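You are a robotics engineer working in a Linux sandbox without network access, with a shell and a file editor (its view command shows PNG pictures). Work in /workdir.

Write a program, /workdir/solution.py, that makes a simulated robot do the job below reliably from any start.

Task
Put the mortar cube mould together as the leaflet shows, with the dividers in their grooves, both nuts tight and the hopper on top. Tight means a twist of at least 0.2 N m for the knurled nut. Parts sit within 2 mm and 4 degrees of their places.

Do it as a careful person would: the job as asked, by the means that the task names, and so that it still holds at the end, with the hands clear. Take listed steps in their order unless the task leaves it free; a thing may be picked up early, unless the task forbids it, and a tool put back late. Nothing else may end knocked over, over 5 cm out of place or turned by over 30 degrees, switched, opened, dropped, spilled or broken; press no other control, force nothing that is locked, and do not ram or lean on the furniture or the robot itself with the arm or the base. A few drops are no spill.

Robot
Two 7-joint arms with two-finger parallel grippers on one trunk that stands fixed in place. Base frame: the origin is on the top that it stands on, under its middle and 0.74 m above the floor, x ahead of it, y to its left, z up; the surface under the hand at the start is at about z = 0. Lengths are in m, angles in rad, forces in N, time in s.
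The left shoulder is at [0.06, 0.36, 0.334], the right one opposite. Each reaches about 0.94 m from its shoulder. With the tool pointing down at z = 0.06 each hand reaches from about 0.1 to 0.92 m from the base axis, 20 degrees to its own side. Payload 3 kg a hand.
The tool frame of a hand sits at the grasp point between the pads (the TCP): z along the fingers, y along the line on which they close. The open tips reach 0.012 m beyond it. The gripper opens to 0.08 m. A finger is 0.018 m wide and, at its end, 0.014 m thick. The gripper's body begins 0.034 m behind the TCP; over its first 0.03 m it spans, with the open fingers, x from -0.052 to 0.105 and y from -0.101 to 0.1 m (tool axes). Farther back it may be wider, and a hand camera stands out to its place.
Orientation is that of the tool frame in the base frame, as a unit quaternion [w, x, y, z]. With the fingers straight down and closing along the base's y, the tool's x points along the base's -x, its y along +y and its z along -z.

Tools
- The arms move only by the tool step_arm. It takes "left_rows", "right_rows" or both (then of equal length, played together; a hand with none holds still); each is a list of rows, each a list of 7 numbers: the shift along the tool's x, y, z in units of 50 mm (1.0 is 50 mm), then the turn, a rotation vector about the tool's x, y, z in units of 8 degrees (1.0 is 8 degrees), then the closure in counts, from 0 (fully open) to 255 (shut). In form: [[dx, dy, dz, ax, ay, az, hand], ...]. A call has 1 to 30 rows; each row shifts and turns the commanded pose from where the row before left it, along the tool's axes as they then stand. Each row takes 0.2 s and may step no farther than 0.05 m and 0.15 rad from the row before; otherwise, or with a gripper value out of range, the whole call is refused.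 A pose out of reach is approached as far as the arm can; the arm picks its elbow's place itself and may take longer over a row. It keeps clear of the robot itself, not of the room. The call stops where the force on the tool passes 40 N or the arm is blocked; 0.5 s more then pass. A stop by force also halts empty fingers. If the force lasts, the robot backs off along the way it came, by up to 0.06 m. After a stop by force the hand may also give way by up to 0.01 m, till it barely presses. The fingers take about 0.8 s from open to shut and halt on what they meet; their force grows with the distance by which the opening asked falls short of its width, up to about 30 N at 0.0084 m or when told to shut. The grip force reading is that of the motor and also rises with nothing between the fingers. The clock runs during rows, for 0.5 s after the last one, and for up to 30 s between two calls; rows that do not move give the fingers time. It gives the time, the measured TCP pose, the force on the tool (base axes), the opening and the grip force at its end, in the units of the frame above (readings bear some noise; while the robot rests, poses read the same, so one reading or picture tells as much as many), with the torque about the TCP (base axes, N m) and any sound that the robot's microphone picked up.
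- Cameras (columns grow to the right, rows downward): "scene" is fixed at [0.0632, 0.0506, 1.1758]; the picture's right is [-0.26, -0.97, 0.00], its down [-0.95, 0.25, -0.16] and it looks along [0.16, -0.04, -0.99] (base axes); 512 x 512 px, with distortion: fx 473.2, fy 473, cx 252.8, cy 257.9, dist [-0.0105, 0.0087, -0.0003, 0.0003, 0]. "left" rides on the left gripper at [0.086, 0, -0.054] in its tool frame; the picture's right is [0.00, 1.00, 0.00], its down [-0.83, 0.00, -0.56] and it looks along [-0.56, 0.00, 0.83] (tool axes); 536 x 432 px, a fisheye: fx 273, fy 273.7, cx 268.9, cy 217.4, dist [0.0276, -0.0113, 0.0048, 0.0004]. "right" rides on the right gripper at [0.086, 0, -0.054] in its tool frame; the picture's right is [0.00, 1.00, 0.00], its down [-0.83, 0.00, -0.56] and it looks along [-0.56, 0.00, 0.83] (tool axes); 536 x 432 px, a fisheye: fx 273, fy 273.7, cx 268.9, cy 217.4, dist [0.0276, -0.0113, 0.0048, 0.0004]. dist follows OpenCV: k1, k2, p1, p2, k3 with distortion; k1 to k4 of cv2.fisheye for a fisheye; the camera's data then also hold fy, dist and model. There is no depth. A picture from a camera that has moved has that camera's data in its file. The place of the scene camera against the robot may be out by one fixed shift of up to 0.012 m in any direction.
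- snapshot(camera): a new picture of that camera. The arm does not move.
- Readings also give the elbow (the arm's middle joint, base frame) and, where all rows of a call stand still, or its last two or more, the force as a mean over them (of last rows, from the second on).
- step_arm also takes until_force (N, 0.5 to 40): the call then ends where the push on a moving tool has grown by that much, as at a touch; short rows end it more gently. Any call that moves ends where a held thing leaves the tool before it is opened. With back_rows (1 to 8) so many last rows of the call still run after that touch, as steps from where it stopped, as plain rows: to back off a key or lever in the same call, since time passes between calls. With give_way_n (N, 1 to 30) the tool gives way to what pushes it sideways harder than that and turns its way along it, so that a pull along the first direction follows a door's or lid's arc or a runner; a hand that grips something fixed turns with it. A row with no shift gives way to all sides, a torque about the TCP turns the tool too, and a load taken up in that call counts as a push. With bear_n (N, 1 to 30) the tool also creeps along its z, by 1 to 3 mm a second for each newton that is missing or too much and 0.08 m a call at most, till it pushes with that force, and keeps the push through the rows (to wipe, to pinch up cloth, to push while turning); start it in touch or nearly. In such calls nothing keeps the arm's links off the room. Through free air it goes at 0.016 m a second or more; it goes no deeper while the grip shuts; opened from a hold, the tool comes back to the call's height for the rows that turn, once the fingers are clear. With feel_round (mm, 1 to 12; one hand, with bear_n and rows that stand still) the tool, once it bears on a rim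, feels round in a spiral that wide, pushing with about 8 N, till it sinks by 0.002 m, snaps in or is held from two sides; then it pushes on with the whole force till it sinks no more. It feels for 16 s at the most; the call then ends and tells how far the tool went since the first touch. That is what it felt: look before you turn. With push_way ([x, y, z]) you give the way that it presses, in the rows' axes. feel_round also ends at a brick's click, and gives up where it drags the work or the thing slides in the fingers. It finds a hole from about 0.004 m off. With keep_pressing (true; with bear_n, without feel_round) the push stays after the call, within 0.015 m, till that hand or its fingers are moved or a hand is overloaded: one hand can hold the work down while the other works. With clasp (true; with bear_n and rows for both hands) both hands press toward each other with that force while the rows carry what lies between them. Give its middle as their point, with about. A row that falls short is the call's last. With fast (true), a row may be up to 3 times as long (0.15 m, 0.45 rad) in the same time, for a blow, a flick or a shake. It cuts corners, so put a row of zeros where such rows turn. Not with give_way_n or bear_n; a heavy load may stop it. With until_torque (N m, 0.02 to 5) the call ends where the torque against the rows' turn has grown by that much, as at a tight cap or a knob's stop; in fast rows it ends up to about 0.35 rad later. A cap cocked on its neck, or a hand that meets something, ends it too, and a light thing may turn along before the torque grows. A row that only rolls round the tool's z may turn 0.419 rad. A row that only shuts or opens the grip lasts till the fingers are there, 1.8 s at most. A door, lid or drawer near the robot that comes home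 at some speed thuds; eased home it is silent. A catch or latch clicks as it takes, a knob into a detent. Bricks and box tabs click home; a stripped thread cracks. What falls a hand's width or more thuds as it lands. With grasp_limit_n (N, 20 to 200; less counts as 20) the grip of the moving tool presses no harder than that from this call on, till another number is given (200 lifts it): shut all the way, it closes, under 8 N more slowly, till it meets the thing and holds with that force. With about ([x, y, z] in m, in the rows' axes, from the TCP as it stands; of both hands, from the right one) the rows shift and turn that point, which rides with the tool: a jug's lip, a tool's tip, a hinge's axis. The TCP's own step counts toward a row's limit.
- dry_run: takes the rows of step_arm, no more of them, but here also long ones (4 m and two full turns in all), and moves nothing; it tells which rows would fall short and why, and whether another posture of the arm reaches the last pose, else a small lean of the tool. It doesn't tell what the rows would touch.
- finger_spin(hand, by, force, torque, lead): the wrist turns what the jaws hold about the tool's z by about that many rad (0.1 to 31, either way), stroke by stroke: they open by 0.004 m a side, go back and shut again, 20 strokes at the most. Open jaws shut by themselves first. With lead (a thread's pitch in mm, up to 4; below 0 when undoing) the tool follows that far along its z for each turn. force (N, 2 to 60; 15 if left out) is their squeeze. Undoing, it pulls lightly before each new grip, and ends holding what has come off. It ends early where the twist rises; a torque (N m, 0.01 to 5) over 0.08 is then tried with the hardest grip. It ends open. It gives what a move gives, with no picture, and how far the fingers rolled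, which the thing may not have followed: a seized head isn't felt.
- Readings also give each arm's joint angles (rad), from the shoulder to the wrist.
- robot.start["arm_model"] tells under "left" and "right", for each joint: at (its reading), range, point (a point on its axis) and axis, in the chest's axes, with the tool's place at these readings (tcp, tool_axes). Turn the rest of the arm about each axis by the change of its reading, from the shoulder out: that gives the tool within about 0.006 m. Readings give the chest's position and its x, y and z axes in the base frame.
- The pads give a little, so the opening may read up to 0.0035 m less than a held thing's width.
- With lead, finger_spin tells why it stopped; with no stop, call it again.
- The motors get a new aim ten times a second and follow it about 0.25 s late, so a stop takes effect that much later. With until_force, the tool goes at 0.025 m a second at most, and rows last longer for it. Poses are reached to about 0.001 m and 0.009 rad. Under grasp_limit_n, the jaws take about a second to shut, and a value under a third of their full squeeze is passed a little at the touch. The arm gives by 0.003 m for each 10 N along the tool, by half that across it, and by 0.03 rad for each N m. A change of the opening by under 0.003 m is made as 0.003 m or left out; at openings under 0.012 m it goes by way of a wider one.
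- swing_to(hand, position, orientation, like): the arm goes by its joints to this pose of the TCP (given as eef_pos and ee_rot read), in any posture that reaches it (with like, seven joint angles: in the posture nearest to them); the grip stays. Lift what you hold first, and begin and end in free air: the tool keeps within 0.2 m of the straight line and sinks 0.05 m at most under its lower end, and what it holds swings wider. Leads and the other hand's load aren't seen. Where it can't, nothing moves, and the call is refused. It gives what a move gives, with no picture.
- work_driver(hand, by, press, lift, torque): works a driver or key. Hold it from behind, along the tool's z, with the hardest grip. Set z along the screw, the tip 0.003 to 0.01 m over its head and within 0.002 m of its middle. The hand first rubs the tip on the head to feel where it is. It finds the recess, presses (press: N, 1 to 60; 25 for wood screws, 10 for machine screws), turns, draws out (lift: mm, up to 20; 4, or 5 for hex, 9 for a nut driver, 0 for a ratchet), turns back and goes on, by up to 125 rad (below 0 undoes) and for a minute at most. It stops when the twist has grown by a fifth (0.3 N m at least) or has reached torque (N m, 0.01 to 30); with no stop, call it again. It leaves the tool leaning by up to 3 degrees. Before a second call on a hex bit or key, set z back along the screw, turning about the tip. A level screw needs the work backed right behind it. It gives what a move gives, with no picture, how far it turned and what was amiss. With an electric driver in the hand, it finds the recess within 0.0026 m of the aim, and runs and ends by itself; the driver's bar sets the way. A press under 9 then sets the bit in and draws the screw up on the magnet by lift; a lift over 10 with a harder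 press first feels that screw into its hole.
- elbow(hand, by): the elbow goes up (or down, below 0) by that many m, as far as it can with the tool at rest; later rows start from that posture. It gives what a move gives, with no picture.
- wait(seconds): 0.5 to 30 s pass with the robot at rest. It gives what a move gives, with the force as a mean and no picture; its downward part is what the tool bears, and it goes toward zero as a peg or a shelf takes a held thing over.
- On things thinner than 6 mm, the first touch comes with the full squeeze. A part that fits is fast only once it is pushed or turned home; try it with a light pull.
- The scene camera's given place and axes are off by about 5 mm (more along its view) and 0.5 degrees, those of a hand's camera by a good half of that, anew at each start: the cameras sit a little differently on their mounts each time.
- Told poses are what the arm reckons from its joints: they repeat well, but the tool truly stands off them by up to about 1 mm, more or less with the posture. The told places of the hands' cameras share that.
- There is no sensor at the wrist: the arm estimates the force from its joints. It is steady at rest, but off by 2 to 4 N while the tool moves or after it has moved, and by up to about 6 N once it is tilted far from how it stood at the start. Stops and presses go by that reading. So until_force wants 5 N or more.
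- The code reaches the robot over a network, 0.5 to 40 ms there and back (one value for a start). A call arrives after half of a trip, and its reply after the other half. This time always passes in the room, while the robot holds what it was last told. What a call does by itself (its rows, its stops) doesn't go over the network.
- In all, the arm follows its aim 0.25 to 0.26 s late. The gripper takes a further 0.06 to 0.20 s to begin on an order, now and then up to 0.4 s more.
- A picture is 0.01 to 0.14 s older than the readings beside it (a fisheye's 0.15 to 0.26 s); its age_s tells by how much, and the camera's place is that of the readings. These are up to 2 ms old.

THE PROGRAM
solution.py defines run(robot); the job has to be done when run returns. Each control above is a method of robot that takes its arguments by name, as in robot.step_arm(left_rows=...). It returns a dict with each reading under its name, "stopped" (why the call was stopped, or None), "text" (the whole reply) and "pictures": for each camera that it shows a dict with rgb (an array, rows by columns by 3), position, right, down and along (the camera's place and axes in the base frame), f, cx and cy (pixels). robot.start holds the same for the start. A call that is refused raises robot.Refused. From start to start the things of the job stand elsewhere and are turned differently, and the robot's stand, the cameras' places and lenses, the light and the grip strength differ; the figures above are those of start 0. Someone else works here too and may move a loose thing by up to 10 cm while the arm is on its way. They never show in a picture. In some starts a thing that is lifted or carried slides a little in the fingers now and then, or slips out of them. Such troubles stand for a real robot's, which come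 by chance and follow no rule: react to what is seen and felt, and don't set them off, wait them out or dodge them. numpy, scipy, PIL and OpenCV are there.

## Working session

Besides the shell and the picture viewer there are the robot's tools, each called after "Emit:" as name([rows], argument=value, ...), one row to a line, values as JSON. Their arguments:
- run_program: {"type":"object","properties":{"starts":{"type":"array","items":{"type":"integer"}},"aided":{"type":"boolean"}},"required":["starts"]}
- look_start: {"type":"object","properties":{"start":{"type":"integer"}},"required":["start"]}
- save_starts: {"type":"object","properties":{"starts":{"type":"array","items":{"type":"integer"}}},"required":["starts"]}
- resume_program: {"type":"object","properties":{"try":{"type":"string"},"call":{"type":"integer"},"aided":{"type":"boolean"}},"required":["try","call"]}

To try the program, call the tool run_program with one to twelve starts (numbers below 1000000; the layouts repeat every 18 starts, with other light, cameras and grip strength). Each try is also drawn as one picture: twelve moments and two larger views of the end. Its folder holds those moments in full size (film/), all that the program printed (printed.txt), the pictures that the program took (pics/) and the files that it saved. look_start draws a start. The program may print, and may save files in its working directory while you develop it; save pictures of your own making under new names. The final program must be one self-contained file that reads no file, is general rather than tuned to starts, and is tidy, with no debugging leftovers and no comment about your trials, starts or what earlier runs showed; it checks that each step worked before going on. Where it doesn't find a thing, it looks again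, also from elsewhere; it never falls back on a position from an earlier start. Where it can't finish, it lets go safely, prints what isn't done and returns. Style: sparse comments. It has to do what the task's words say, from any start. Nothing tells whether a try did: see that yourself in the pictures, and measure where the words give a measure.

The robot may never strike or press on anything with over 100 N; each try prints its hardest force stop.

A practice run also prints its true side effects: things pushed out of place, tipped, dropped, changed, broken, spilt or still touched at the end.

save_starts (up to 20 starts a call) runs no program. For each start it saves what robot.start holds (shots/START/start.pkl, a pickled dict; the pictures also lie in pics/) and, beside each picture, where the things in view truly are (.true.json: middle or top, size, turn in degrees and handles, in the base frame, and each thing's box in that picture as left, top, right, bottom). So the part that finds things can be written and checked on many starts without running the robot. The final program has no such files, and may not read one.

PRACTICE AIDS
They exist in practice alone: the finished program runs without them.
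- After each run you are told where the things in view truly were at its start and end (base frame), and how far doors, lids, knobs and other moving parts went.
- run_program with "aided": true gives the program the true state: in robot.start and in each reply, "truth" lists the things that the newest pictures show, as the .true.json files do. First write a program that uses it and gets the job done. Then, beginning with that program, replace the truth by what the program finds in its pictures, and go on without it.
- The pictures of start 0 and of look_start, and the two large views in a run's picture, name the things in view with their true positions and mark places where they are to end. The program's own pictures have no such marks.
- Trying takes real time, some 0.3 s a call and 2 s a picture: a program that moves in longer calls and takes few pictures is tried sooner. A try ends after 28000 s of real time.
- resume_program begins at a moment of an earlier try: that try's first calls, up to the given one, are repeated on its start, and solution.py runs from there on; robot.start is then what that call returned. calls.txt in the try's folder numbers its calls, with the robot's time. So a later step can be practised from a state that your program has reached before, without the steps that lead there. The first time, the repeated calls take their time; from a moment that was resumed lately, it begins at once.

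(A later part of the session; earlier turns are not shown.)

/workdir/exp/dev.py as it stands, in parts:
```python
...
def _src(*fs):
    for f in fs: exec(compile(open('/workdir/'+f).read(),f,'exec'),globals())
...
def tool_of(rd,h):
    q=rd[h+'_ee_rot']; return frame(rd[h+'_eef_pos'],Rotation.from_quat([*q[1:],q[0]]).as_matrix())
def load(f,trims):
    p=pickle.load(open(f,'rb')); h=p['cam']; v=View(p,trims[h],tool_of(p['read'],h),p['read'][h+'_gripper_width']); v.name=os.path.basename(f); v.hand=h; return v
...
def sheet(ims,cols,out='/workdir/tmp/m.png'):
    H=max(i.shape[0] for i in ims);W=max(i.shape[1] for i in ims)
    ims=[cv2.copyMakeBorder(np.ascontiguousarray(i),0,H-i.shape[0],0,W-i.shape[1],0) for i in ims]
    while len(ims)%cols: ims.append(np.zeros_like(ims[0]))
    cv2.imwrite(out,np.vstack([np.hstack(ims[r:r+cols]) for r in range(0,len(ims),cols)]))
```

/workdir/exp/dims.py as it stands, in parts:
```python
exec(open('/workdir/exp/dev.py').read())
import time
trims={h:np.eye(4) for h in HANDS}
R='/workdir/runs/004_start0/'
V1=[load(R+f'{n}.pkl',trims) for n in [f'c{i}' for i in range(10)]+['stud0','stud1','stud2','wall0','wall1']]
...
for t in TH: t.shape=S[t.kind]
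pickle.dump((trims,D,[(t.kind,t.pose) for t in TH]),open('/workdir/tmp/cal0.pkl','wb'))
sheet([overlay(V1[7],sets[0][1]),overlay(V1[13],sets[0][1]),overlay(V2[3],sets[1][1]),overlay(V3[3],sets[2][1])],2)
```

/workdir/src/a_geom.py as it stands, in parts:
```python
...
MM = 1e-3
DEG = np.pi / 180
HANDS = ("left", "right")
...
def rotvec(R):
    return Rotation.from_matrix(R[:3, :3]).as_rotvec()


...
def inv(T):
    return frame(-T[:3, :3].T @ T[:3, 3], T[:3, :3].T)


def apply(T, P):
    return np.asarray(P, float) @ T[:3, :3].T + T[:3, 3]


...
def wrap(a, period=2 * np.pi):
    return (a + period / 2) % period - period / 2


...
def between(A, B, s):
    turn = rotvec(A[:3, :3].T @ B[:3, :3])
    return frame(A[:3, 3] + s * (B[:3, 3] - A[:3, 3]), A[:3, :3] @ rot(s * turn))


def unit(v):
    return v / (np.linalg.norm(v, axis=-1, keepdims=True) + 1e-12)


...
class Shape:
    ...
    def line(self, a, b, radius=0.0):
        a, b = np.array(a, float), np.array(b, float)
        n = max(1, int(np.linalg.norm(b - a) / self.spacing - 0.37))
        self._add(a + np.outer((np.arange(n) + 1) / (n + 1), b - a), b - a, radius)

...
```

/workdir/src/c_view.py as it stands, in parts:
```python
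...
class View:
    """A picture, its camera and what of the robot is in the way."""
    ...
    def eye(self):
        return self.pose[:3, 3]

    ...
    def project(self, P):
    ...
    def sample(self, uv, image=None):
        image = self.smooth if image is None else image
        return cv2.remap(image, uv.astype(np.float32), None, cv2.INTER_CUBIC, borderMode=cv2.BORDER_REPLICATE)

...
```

View /workdir/tmp/m.png

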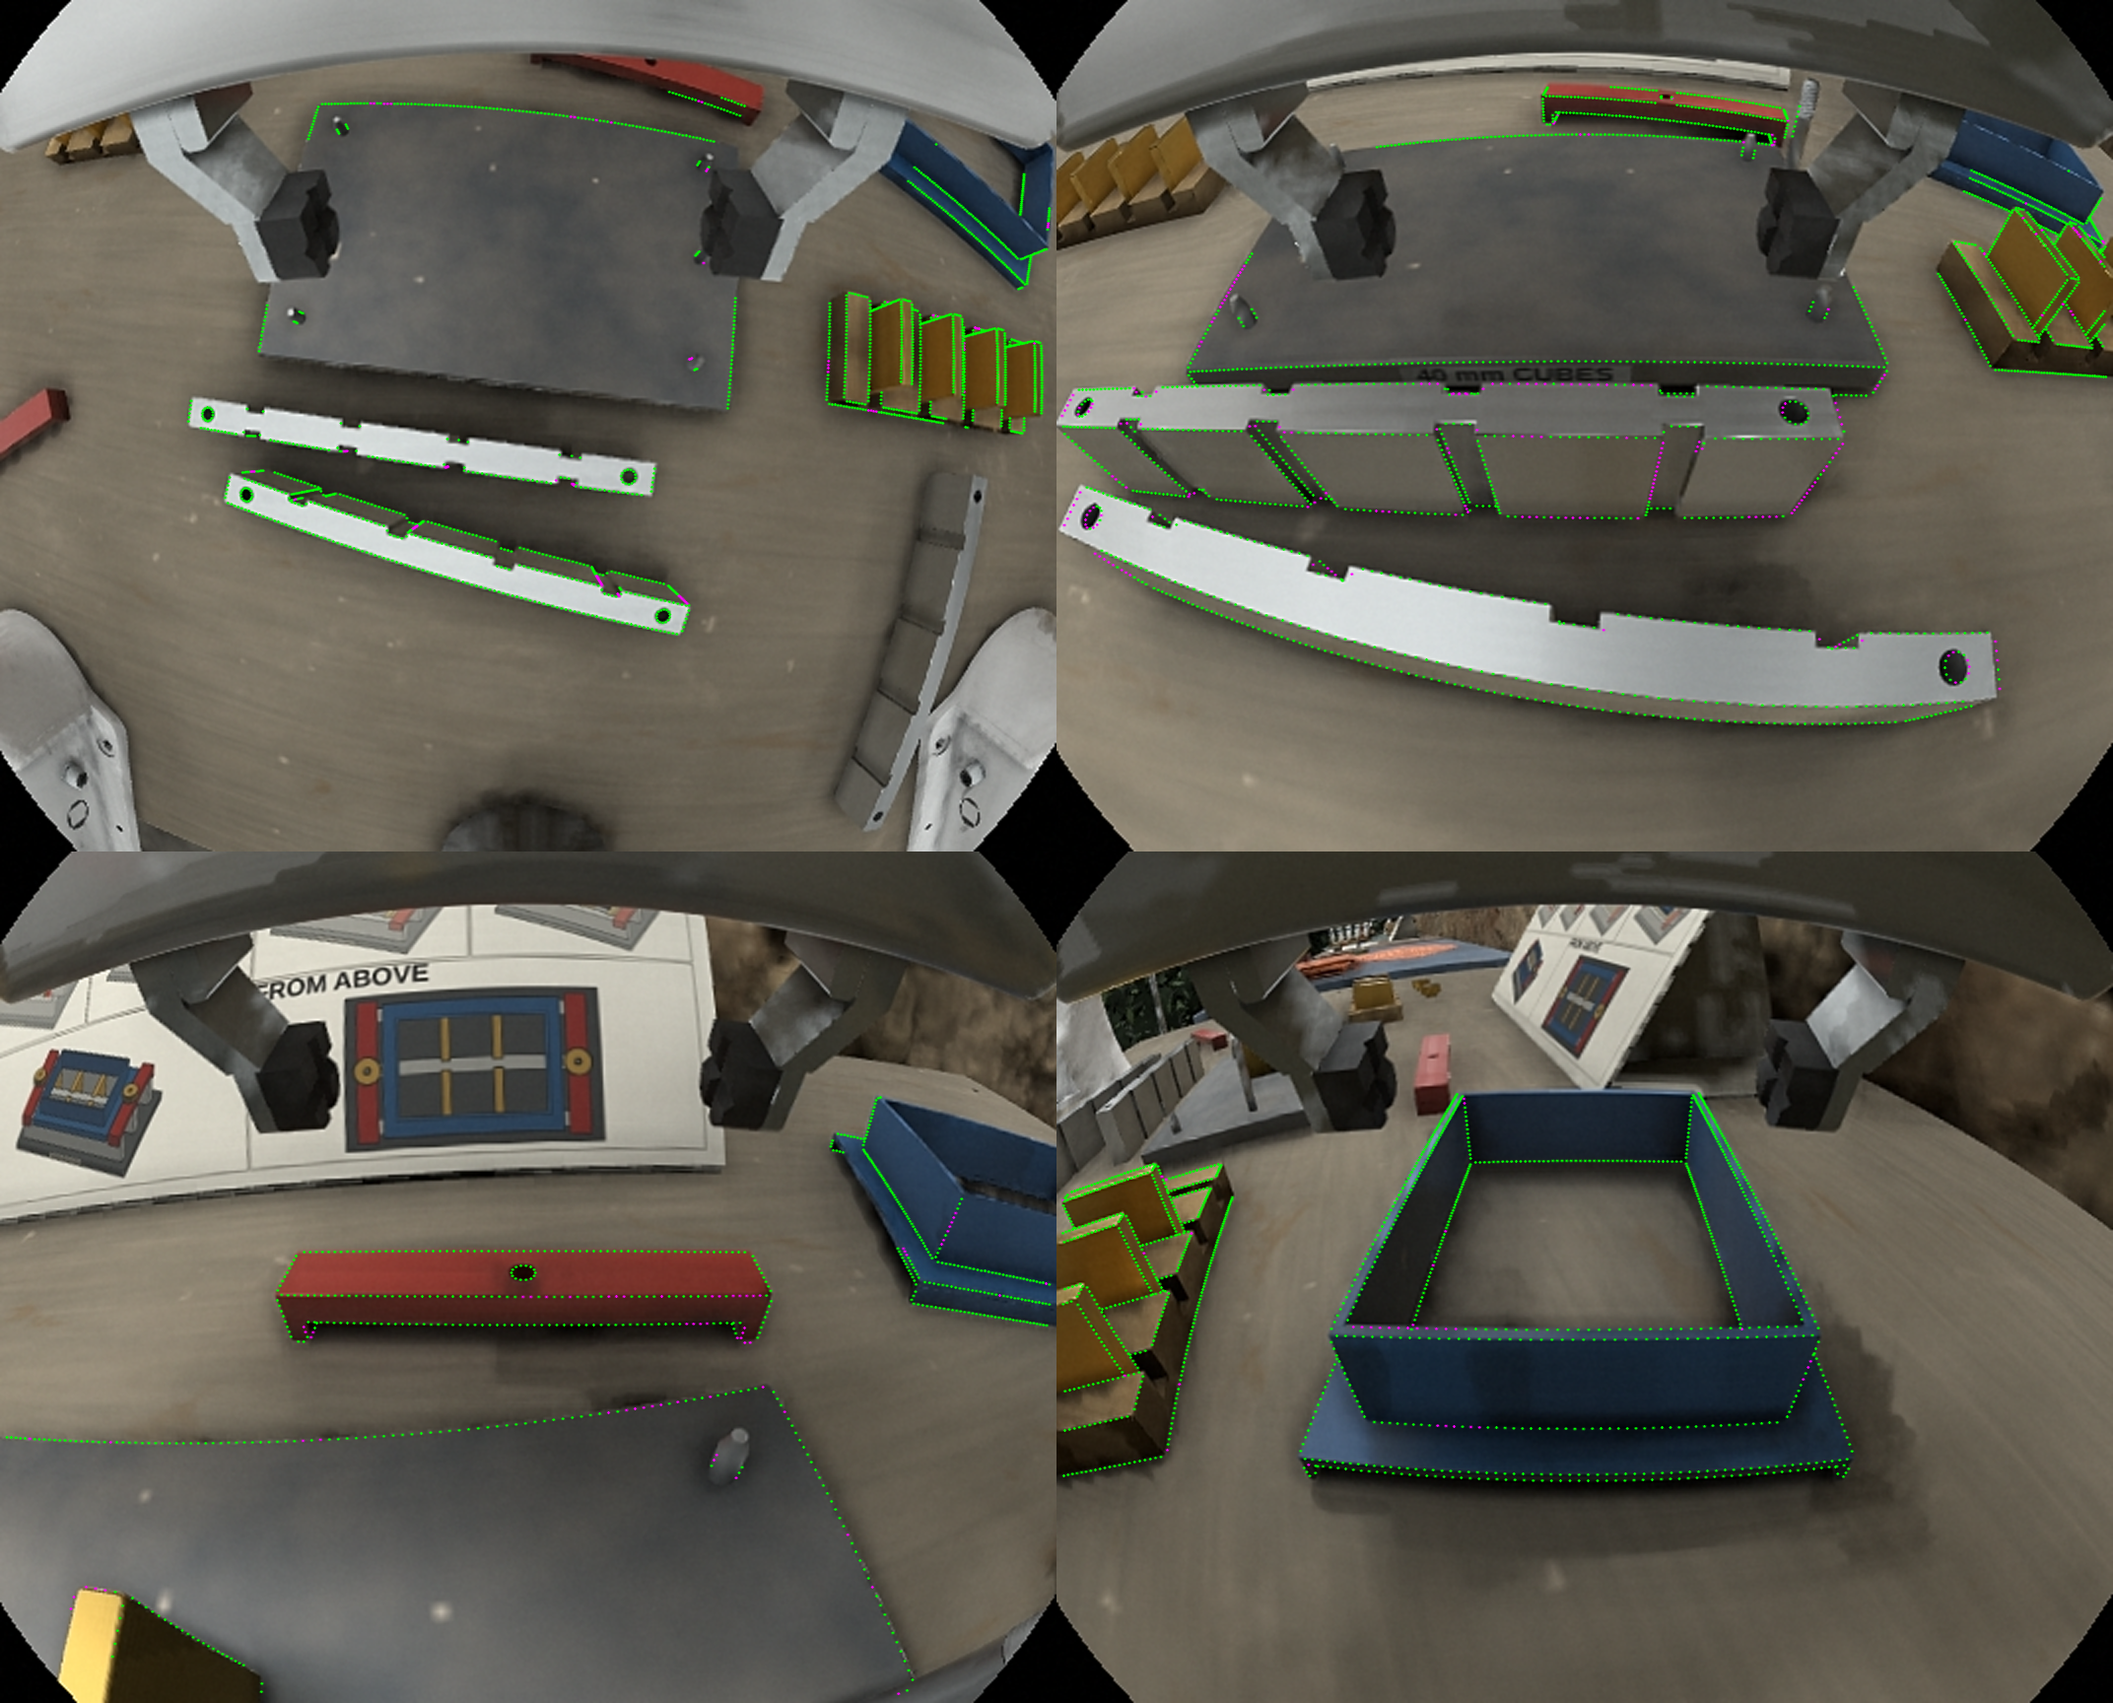

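```bash
cd /workdir; cat > exp/zoom.py <<'E'
exec(open('/workdir/exp/dev.py').read())
trims,D,TH=pickle.load(open('tmp/cal0.pkl','rb'))
R='/workdir/runs/004_start0/'
base=TH[0][1]; clamp=TH[3][1]; hop=TH[4][1]; div=TH[5][1]
def ortho(v,o,u,w,ur,wr,px=14,label=''):
    U,W=np.meshgrid(np.arange(ur[0],ur[1],1/px),np.arange(wr[1],wr[0],-1/px))
    P=o+(U[...,None]*u+W[...,None]*w)*MM
    im=v.sample(v.project(P),v.rgb); lo,hi=np.percentile(im,[0.5,99.8]); im=(np.clip((im-lo)/(hi-lo),0,1)**.7*255).astype(np.uint8)[...,::-1].copy()
    for a in range(int(ur[0])+1,int(ur[1])):
        x=int((a-ur[0])*px); cv2.line(im,(x,0),(x,10 if a%5==0 else 4),(0,255,255),1)
        if a%5==0: cv2.putText(im,str(a),(x-8,24),0,.4,(0,255,255),1)
    for a in range(int(wr[0])+1,int(wr[1])):
        y=int((wr[1]-a)*px); cv2.line(im,(0,y),(10 if a%5==0 else 4,y),(0,255,255),1)
        if a%5==0: cv2.putText(im,str(a),(12,y+4),0,.4,(0,255,255),1)
    cv2.putText(im,label,(40,im.shape[0]-6),0,.5,(0,255,0),1)
    return im
Z=np.array([0,0,1.])
def side(v,o,ur,wr,label):
    d=o-v.eye; u=unit(np.cross(d,Z)); return ortho(v,o,u,Z,ur,wr,label=label)
ims=[]
v=load(R+'stud0.pkl',trims); ims.append(side(v,apply(base,[-.098,0,0]),(-12,12),(54,84),'stud'))
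v=load(R+'d4.pkl',trims); ims.append(side(v,apply(base,[.098,0,0]),(-12,12),(54,84),'stud'))
v=load(R+'cl1.pkl',trims); ims.append(side(v,apply(base,[.098,.054,0]),(-12,12),(8,38),'dowel'))
v=load(R+'d4.pkl',trims); ims.append(ortho(v,apply(div,[-.0225,0,0]),div[:3,1],Z,(-12,12),(-5,25),label='div end'))
v=load(R+'d5.pkl',trims); ims.append(ortho(v,apply(div,[0,-.004,0]),div[:3,0],Z,(6,30),(-5,25),label='div face'))
v=load(R+'d6.pkl',trims); ims.append(ortho(v,apply(div,[0,-.004,0]),div[:3,0],Z,(-30,-6),(-5,25),label='div face'))
v=load(R+'cl0.pkl',trims); ims.append(ortho(v,apply(clamp,[0,.010,0]),clamp[:3,0],Z,(50,74),(-6,24),label='clamp'))
v=load(R+'h3.pkl',trims); ims.append(ortho(v,apply(hop,[.083,0,0]),hop[:3,1],Z,(48,72),(-8,22),label='hopper'))
v=load(R+'wall1.pkl',trims); w=TH[1][1]; ims.append(ortho(v,apply(w,[0,0,.04]),w[:3,0],w[:3,1],(88,112),(-15,15),label='hole')); ims.append(ortho(v,apply(w,[0,0,.04]),w[:3,0],w[:3,1],(12,36),(-15,15),label='groove'))
sheet(ims,5)
E
python3 exp/zoom.py
```

```text
(no output)
```

View /workdir/tmp/m.png

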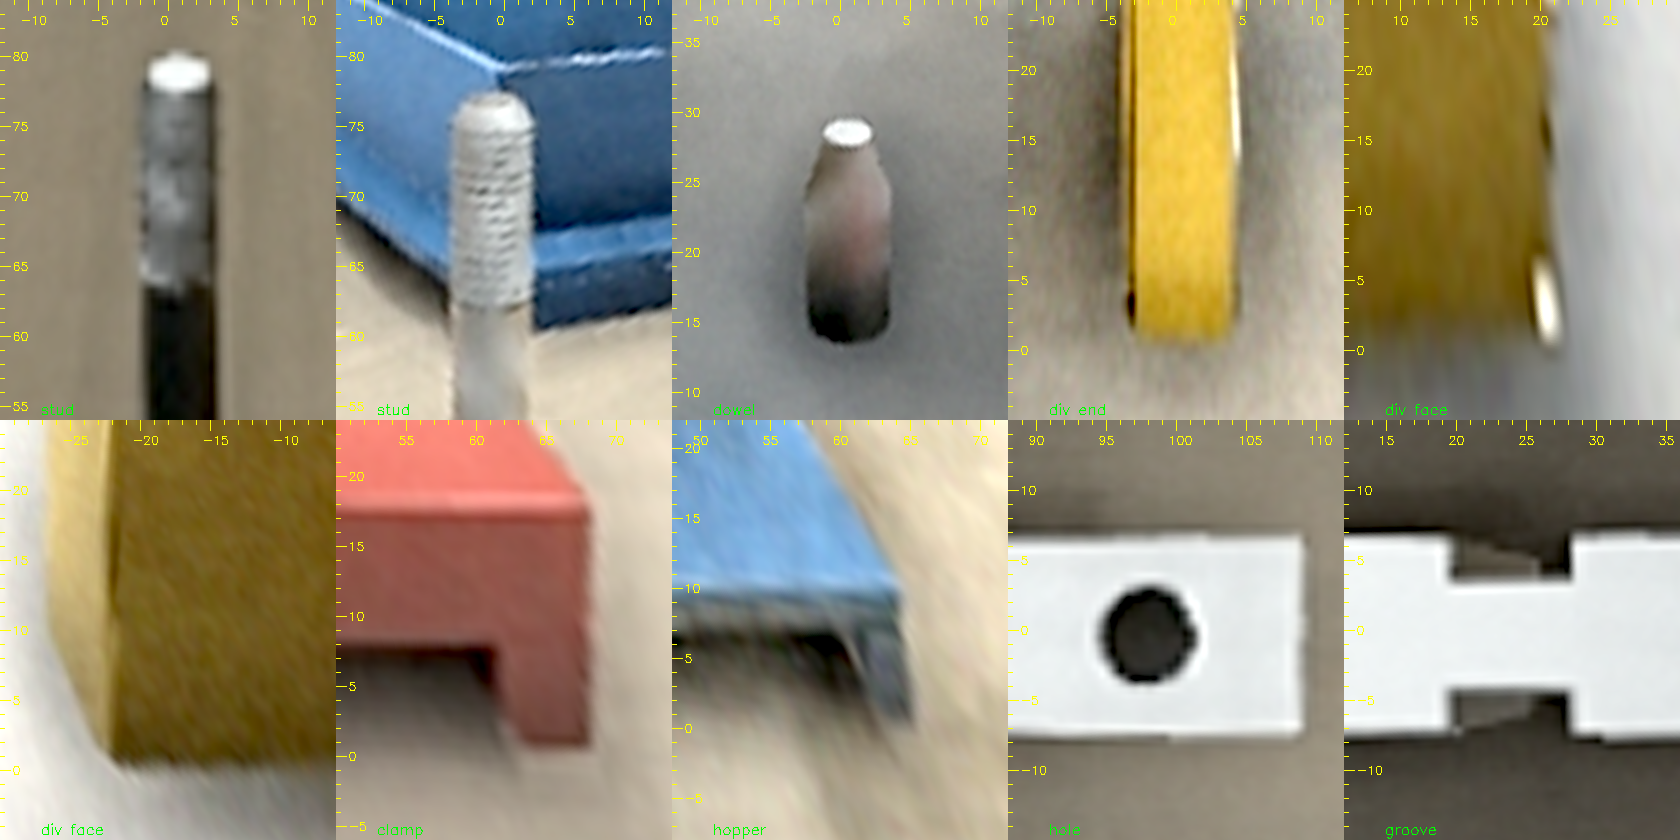

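```bash
cd /workdir
cat > src/d_arm.py <<'E'


# ---------------------------------------------------------------- arm kinematics and clearance

UPPER_ARM = np.array([0.0825, 0, 0.316])
FOREARM = np.array([-0.0825, 0, 0.384])
WRIST = np.array([-0.088, 0, 0.207])
# Balls round the links of the right arm, stretched upright: link, place from its joint, radius.
LINK_BALLS = np.array([
    (0, -0.005, 0, -0.28, 0.08), (0, -0.085, 0, -0.275, 0.075), (0, 0, 0, -0.22, 0.062),
    (1, 0, 0, -0.17, 0.058), (1, 0, 0, -0.12, 0.058), (1, 0, -0.03, -0.06, 0.058), (1, 0, -0.07, 0, 0.06),
    (2, 0, 0, 0, 0.06), (2, 0, 0.07, 0, 0.06), (2, 0, 0.03, 0.06, 0.058), (2, 0, 0, 0.12, 0.058),
    (3, 0, 0, 0.18, 0.058), (3, 0.01, 0.01, 0.24, 0.058), (3, 0.08, 0.055, 0.316, 0.057),
    (4, 0, -0.055, 0, 0.057), (4, 0, 0, 0, 0.057), (4, -0.07, -0.01, 0.07, 0.06),
    (5, 0, 0, -0.24, 0.058), (5, 0, 0.04, -0.18, 0.052), (5, 0, 0.08, -0.13, 0.04), (5, 0, 0.09, -0.07, 0.04),
    (5, 0, 0.07, 0, 0.057),
    (6, 0, 0, 0, 0.052), (6, -0.088, 0, -0.03, 0.05), (6, -0.088, 0, 0.02, 0.048), (6, -0.088, 0, 0.07, 0.048),
    (7, 0, -0.07, -0.06, 0.042), (7, 0, 0, -0.065, 0.052), (7, 0, 0.07, -0.06, 0.042), (7, 0.085, 0, -0.055, 0.03),
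    (7, 0, -0.06, -0.12, 0.03), (7, 0, -0.04, -0.01, 0.025), (7, 0, 0.04, -0.01, 0.025)])
LINK = LINK_BALLS[:, 0].astype(int)


def turns(axis, a):
    c, s = np.cos(a), np.sin(a)
    R = np.zeros(np.shape(a) + (3, 3))
    i, j = (axis + 1) % 3, (axis + 2) % 3
    R[..., axis, axis], R[..., i, i], R[..., j, j], R[..., j, i], R[..., i, j] = 1, c, c, s, -s
    return R


class Chain:
    """Kinematics of one arm; the left one is the mirror image of the right."""

    def __init__(self, model, chest):
        self.shoulder = np.array(model["point"][0]) + chest
        self.mirror = np.array([1, -1 if self.shoulder[1] > 0 else 1, 1])
        self.low, self.high = np.array(model["range"]).T

    def links(self, q):
        """Origins (n, 8, 3) and axes (n, 8, 3, 3) of the pedestal and the links; the last is the tool."""
        q = np.atleast_2d(q)
        R = [np.broadcast_to(np.eye(3), (len(q), 3, 3))]
        for k in range(7):
            R.append(R[-1] @ turns(1 if k % 2 else 2, q[:, k]))
        elbow = R[3] @ UPPER_ARM
        wrist = elbow + R[4] @ FOREARM
        origins = np.stack([0 * elbow] * 4 + [elbow, wrist, wrist, wrist + R[6] @ WRIST], 1)
        return origins * self.mirror + self.shoulder, np.stack(R, 1) * np.outer(self.mirror, self.mirror)

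    def tools(self, q):
        p, R = self.links(q)
        T = np.tile(np.eye(4), (len(p), 1, 1))
        T[:, :3, 3], T[:, :3, :3] = p[:, 7], R[:, 7]
        return T

    def balls(self, q):
        p, R = self.links(q)
        centres = p[:, LINK] + np.einsum("nkij,kj->nki", R[:, LINK], LINK_BALLS[:, 1:4] * self.mirror)
        return np.concatenate([centres, np.broadcast_to(LINK_BALLS[:, 4:], centres.shape[:2] + (1,))], 2)

    def slack(self, q):
        return np.minimum(q - self.low, self.high - q)

    def postures(self, T):
        """Postures that reach a tool pose, spread over the arm's freedom."""
        q7 = np.tile(np.arange(self.low[6], self.high[6], 0.03), 2)
        R6 = (T[:3, :3] * np.outer(self.mirror, self.mirror)) @ turns(2, -q7)
        wrist = (T[:3, 3] - self.shoulder) * self.mirror - R6 @ WRIST
        a, b = np.linalg.norm(UPPER_ARM), np.linalg.norm(FOREARM)
        with np.errstate(invalid="ignore"):
            q4 = (np.arccos(((wrist ** 2).sum(1) - a * a - b * b) / (2 * a * b))
                  + np.arcsin(UPPER_ARM[0] / a) - np.arcsin(FOREARM[0] / b))
            v4 = turns(1, -q4) @ UPPER_ARM + FOREARM
            v6 = np.einsum("nji,nj->ni", R6, wrist)
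            q5 = np.arcsin(-v6[:, 1] / v4[:, 0])
        q5[len(q5) // 2:] = wrap(np.pi - q5[len(q5) // 2:])
        q6 = wrap(np.arctan2(v4[:, 0] * np.cos(q5), v4[:, 2]) - np.arctan2(v6[:, 0], v6[:, 2]) - 1.3) + 1.3
        R3 = R6 @ turns(1, -q6) @ turns(2, -q5) @ turns(1, -q4)
        q1, q3 = np.arctan2(R3[:, 1, 2], R3[:, 0, 2]), np.arctan2(R3[:, 2, 1], -R3[:, 2, 0])
        q2 = np.arccos(np.clip(R3[:, 2, 2], -1, 1))
        q = np.r_[np.c_[q1, q2, q3, q4, q5, q6, q7], np.c_[wrap(q1 + np.pi), -q2, wrap(q3 + np.pi), q4, q5, q6, q7]]
        return q[(self.slack(q) > 0.02).all(1)]

    def follow(self, q, T, pull=None):
        """Takes postures to a nearby tool pose by the least motion; also tells which of them arrive."""
        q = np.array(q, float, ndmin=2)
        for step in range(14):
            p, R = self.links(q)
            axes = np.stack([R[:, k + 1, :, 1 if k % 2 else 2] * (1 if k % 2 else self.mirror[1]) for k in range(7)], 1)
            pivots = np.concatenate([p[:, 1:7], p[:, 7:]], 1)
            J = np.concatenate([np.cross(axes, p[:, 7:] - pivots), 0.3 * axes], 2).transpose(0, 2, 1)
            turn = Rotation.from_matrix(T[:3, :3] @ R[:, 7].transpose(0, 2, 1)).as_rotvec()
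            miss = np.c_[T[:3, 3] - p[:, 7], 0.3 * turn]
            size = np.linalg.norm(miss, axis=1)
            if size.max() < 2e-4 and (pull is None or step > 6):
                break
            miss *= np.minimum(1, 0.04 / (size + 1e-9))[:, None]
            drift = 0 * q if pull is None or step > 6 else np.clip(0.5 * (pull - q), -0.25, 0.25)
            miss -= np.einsum("nij,nj->ni", J, drift)
            gain = np.linalg.solve(J @ J.transpose(0, 2, 1) + 1e-5 * np.eye(6), miss[..., None])
            q = np.clip(q + drift + (J.transpose(0, 2, 1) @ gain)[..., 0], self.low, self.high)
        return q, size < 5e-4
E
cat > exp/t_kin.py <<'E'
exec(open('/workdir/exp/dev.py').read()); _src('src/d_arm.py')
import re
st=pickle.load(open('shots/0/start.pkl','rb'))
C={h:Chain(st['arm_model'][h],np.array(st['chest position'])) for h in HANDS}
for f in sorted(glob.glob('runs/004_start0/*.pkl'))[::7]:
    rd=pickle.load(open(f,'rb'))['read']
    for h in HANDS:
        T=C[h].tools(rd[h+'_joint angles'])[0]; U=tool_of(rd,h); Q=C[h].postures(U)
        print(h,((inv(U)@T)[:3,3]*1e3),rotvec(inv(U)@T)/DEG,len(Q),np.abs(C[h].tools(Q)-U).max().round(6),np.abs(Q-rd[h+'_joint angles']).max(1).min().round(2),end=' | ')
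    print()
# emulate the arm's own elbow choice
prev=None
for l in open('runs/004_start0/printed.txt'):
    m=re.match(r'right go .* J \[(.*)\]',l)
    if m:
        q=np.array(m.group(1).split(),float)
        if prev is not None:
            A,B=C['right'].tools([prev,q]); e=prev
            for s in np.linspace(0,1,12)[1:]: e,ok=C['right'].follow(e,between(A,B,s))
            print('%.2f/%.2f'%(np.abs(e[0]-q).max(),np.abs(prev-q).max()),end=' ')
        prev=q
ims=[]
for s in (0,3,4,5,7,12):
    st=pickle.load(open(f'shots/{s}/start.pkl','rb')); v=View(st['pictures']['scene'],np.eye(4)); im=v.rgb.astype(np.uint8)[...,::-1].copy()
    for h in HANDS:
        for b in C[h].balls(st[h+'_joint angles'])[0]:
            uv=v.project(b[None,:3])[0]; z=apply(inv(v.pose),b[:3])[2]; cv2.circle(im,tuple(uv.astype(int)),int(v.focal[0]*b[3]/z),(0,0,255),1)
    for x in np.arange(-.1,.11,.05):
        for y in np.arange(-.1,.11,.05): cv2.circle(im,tuple(v.project(np.array([[x,y,0]]))[0].astype(int)),3 if abs(x)+abs(y)<.01 else 1,(0,255,0),-1)
    ims.append(im)
sheet(ims,3)
E
python3 exp/t_kin.py
```

```text
left [-0.51 -0.12 -0.34] [-0.06  0.02  0.08] 111 0.0 0.01 | right [-0.18 -0.28  0.05] [0.03 0.11 0.09] 114 0.0 0.2 | 
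left [-0.23  0.36 -0.35] [-0.06  0.02 -0.04] 111 0.0 0.01 | right [-0.03  0.27  0.06] [-0.06  0.02  0.14] 113 0.0 0.14 | 
left [ 0.39  0.29 -0.44] [-0.07  0.02 -0.05] 138 0.0 0.01 | right [-0.06 -1.16  0.44] [ 0.11  0.12 -0.04] 106 0.0 0.03 | 
left [-0.13  0.46 -0.45] [-0.06  0.02 -0.15] 111 0.0 0.01 | right [ 0.24 -0.01  0.13] [0.07 0.03 0.12] 196 0.0 0.04 | 
left [ 0.22  0.76 -0.49] [-0.13 -0.03 -0.13] 138 0.0 0.01 | right [ 0.05  0.13 -0.1 ] [-0.   -0.05  0.07] 112 0.0 0.02 | 
left [ 0.49  0.39 -0.43] [0.1  0.08 0.01] 138 0.0 0.01 | right [ 0.2   0.13 -0.13] [ 0.05  0.07 -0.05] 96 0.0 0.0 | 
0.00/0.80 0.00/0.77 0.01/0.72 0.00/1.08 0.00/0.40 0.00/1.99 0.01/1.12 0.00/0.18 0.00/0.11 0.01/1.14 0.04/0.43 0.00/0.29 0.01/0.56 0.03/1.27 0.01/0.32 0.05/0.64 0.00/0.57 0.01/0.24 0.01/0.21 0.49/0.64 0.02/0.84 0.01/0.24 0.00/0.03 0.02/0.39 0.01/0.90 0.01/2.22 0.00/0.18 0.02/0.37 0.00/1.00 0.03/1.17 0.00/0.97 0.01/0.91 0.01/1.41 0.01/0.32 0.02/0.43 0.00/0.23 0.02/1.07 0.01/0.46 0.02/1.17 0.01/0.32 0.01/0.36 0.00/0.38 0.01/0.46 0.01/0.46 0.02/0.36 0.01/0.60 0.03/0.89 0.00/0.52 0.00/0.64 0.02/0.45 0.01/0.45 0.01/1.05 0.07/0.90 0.01/1.34 0.03/0.89 0.00/0.75 0.01/0.36 0.03/0.99 0.05/1.64 0.00/0.30 0.01/0.39 0.00/1.43 0.01/0.21 
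```

View /workdir/tmp/m.png

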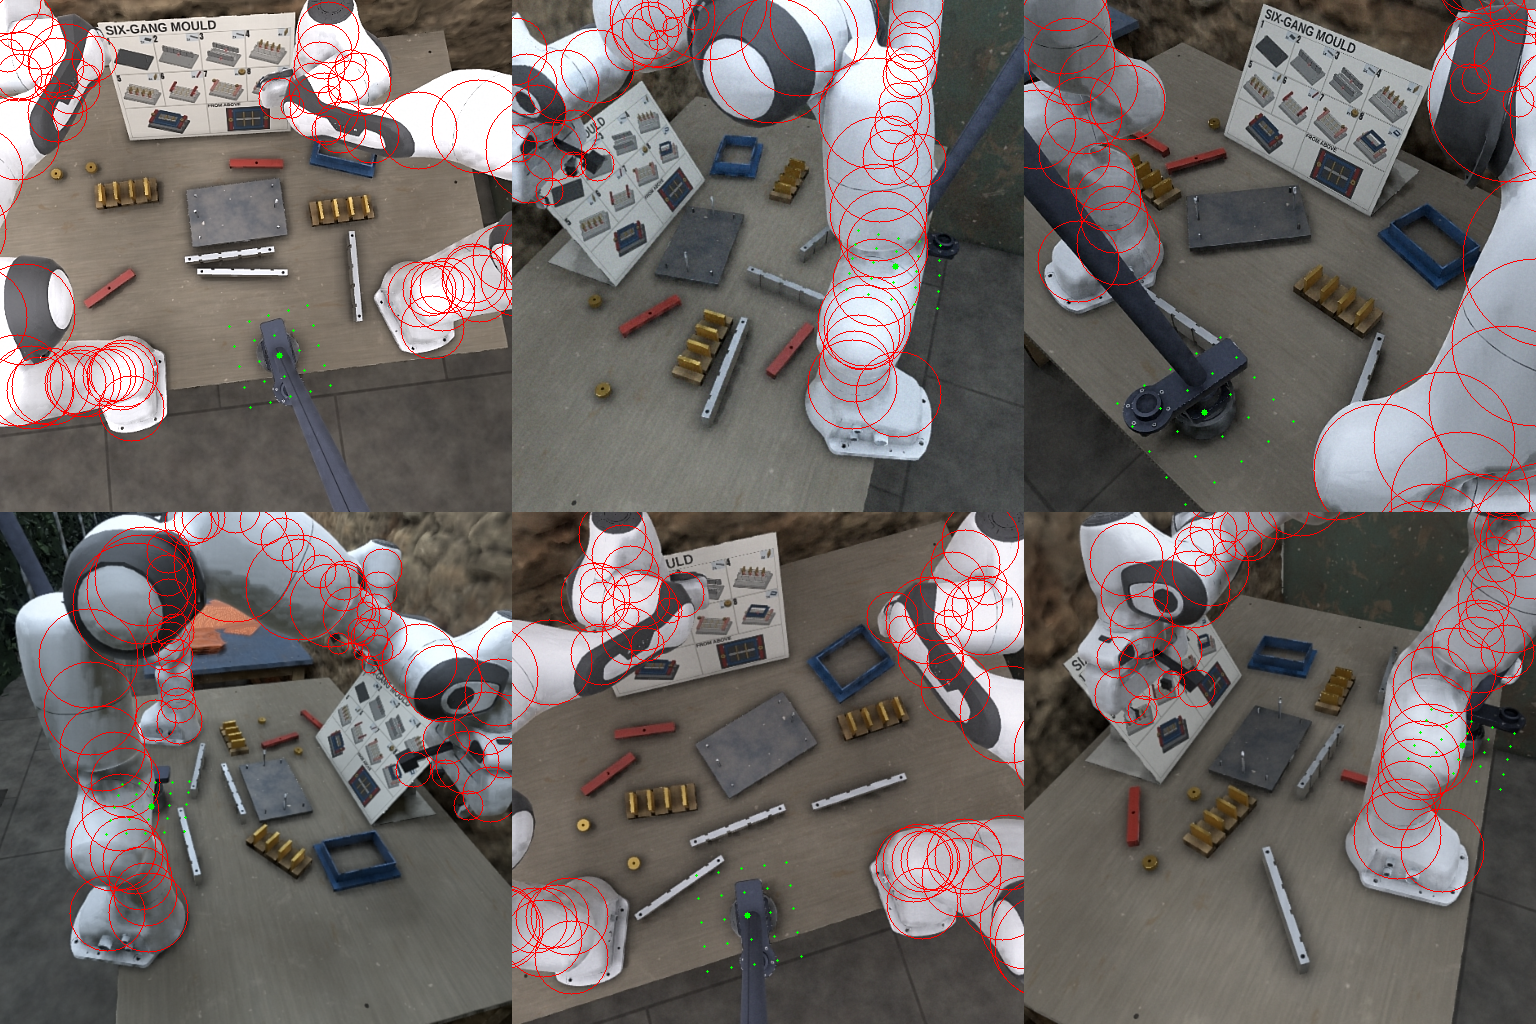

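```bash
cd /workdir; cat > exp/t_mast.py <<'E'
exec(open('/workdir/exp/dev.py').read()); _src('src/d_arm.py')
from scipy.optimize import least_squares
V={s:View(pickle.load(open(f'shots/{s}/start.pkl','rb'))['pictures']['scene'],np.eye(4)) for s in range(18)}
obs=[(4,(156,350)),(4,(30,170)),(7,(238,448)),(7,(229,511)),(0,(290,380)),(0,(335,490)),(3,(423,190)),(3,(510,70))]
def res(p):
    z=np.linspace(0,.8,800); P=np.c_[p[0]+p[2]*z,p[1]+p[3]*z,z]
    return [np.linalg.norm(V[s].project(P)-uv,axis=1).min() for s,uv in obs]
r=least_squares(res,[0,0,-.2,0],diff_step=None,x_scale=.01); print('pole',r.x.round(3),r.fun)
def tri(obs,z=None):
    f=lambda p: np.concatenate([v.project(np.array([p]))[0]-uv for v,uv in obs]+([[1e4*(p[2]-z)]] if z is not None else []))
    r=least_squares(f,[.3,0,.05]); return r.x*1e3,np.abs(r.fun).max().round(1)
print('bar front',tri([(V[4],(1238-1024,345)),(V[7],(748-512,882-512)),(V[0],(272,321))]))
print('bar back disc',tri([(V[4],(1146-1024,402)),(V[3],(942-512,240)),(V[12],(1507-1024,714-512))]))
trims,D,TH=pickle.load(open('tmp/cal0.pkl','rb'))
p=pickle.load(open('runs/002_start0/leaf0.pkl','rb')); a=View(p,trims['right']); p=pickle.load(open('runs/002_start0/leaf2.pkl','rb')); b=View(p,trims['right'])
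un=lambda x,y:(535.5-x/1.8,431.5-y/1.8)
print('BL',tri([(V[0],(131,141)),(a,un(234,447)),(b,un(75,1216-778))])); print('BR',tri([(V[0],(293,133)),(a,un(787,542)),(b,un(548,1340-778))]))
print('TR',tri([(V[0],(295,12)),(b,un(642,838-778))]))
c=View(pickle.load(open('shots/0/start.pkl','rb'))['pictures']['left'],np.eye(4)); print('TL',tri([(V[0],(97,26)),(c,(188,357))]))
ims=[]
for s in (0,7,10,14):
    v=V[s]; X,Y=np.meshgrid(np.arange(.25,-.15,-.001),np.arange(.55,-.55,-.001),indexing='ij')
    im=v.sample(v.project(np.dstack([X,Y,0*X])),v.rgb).clip(0,255).astype(np.uint8)[...,::-1].copy()
    for x in np.arange(-.1,.21,.05):
        for y in np.arange(-.5,.51,.05): cv2.circle(im,(int(round((.55-y)*1e3)),int(round((.25-x)*1e3))),1,(0,255,0),-1)
    for y in (.36,-.36): cv2.circle(im,(int((.55-y)*1e3),190),4,(0,0,255),-1)
    ims.append(im)
sheet(ims[:2],1)
E
python3 exp/t_mast.py
```

```text
pole [ 0.02 -0.01 -0.2   0.03] [ 3.41  6.05  4.36  1.44  3.44  0.22  2.53 12.37]
bar front (array([ 74.08,  -5.34, 130.65]), np.float64(4.9))
bar back disc (array([-72.47,   7.86, 118.45]), np.float64(5.9))
BL (array([622.09, 229.62,   1.8 ]), np.float64(3.5))
BR (array([ 536.34, -183.93,    9.13]), np.float64(2.1))
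TR (array([ 716.4, -224.3,  240.1]), np.float64(2.9))
TL (array([772.08, 197.71, 262.95]), np.float64(4.2))
```

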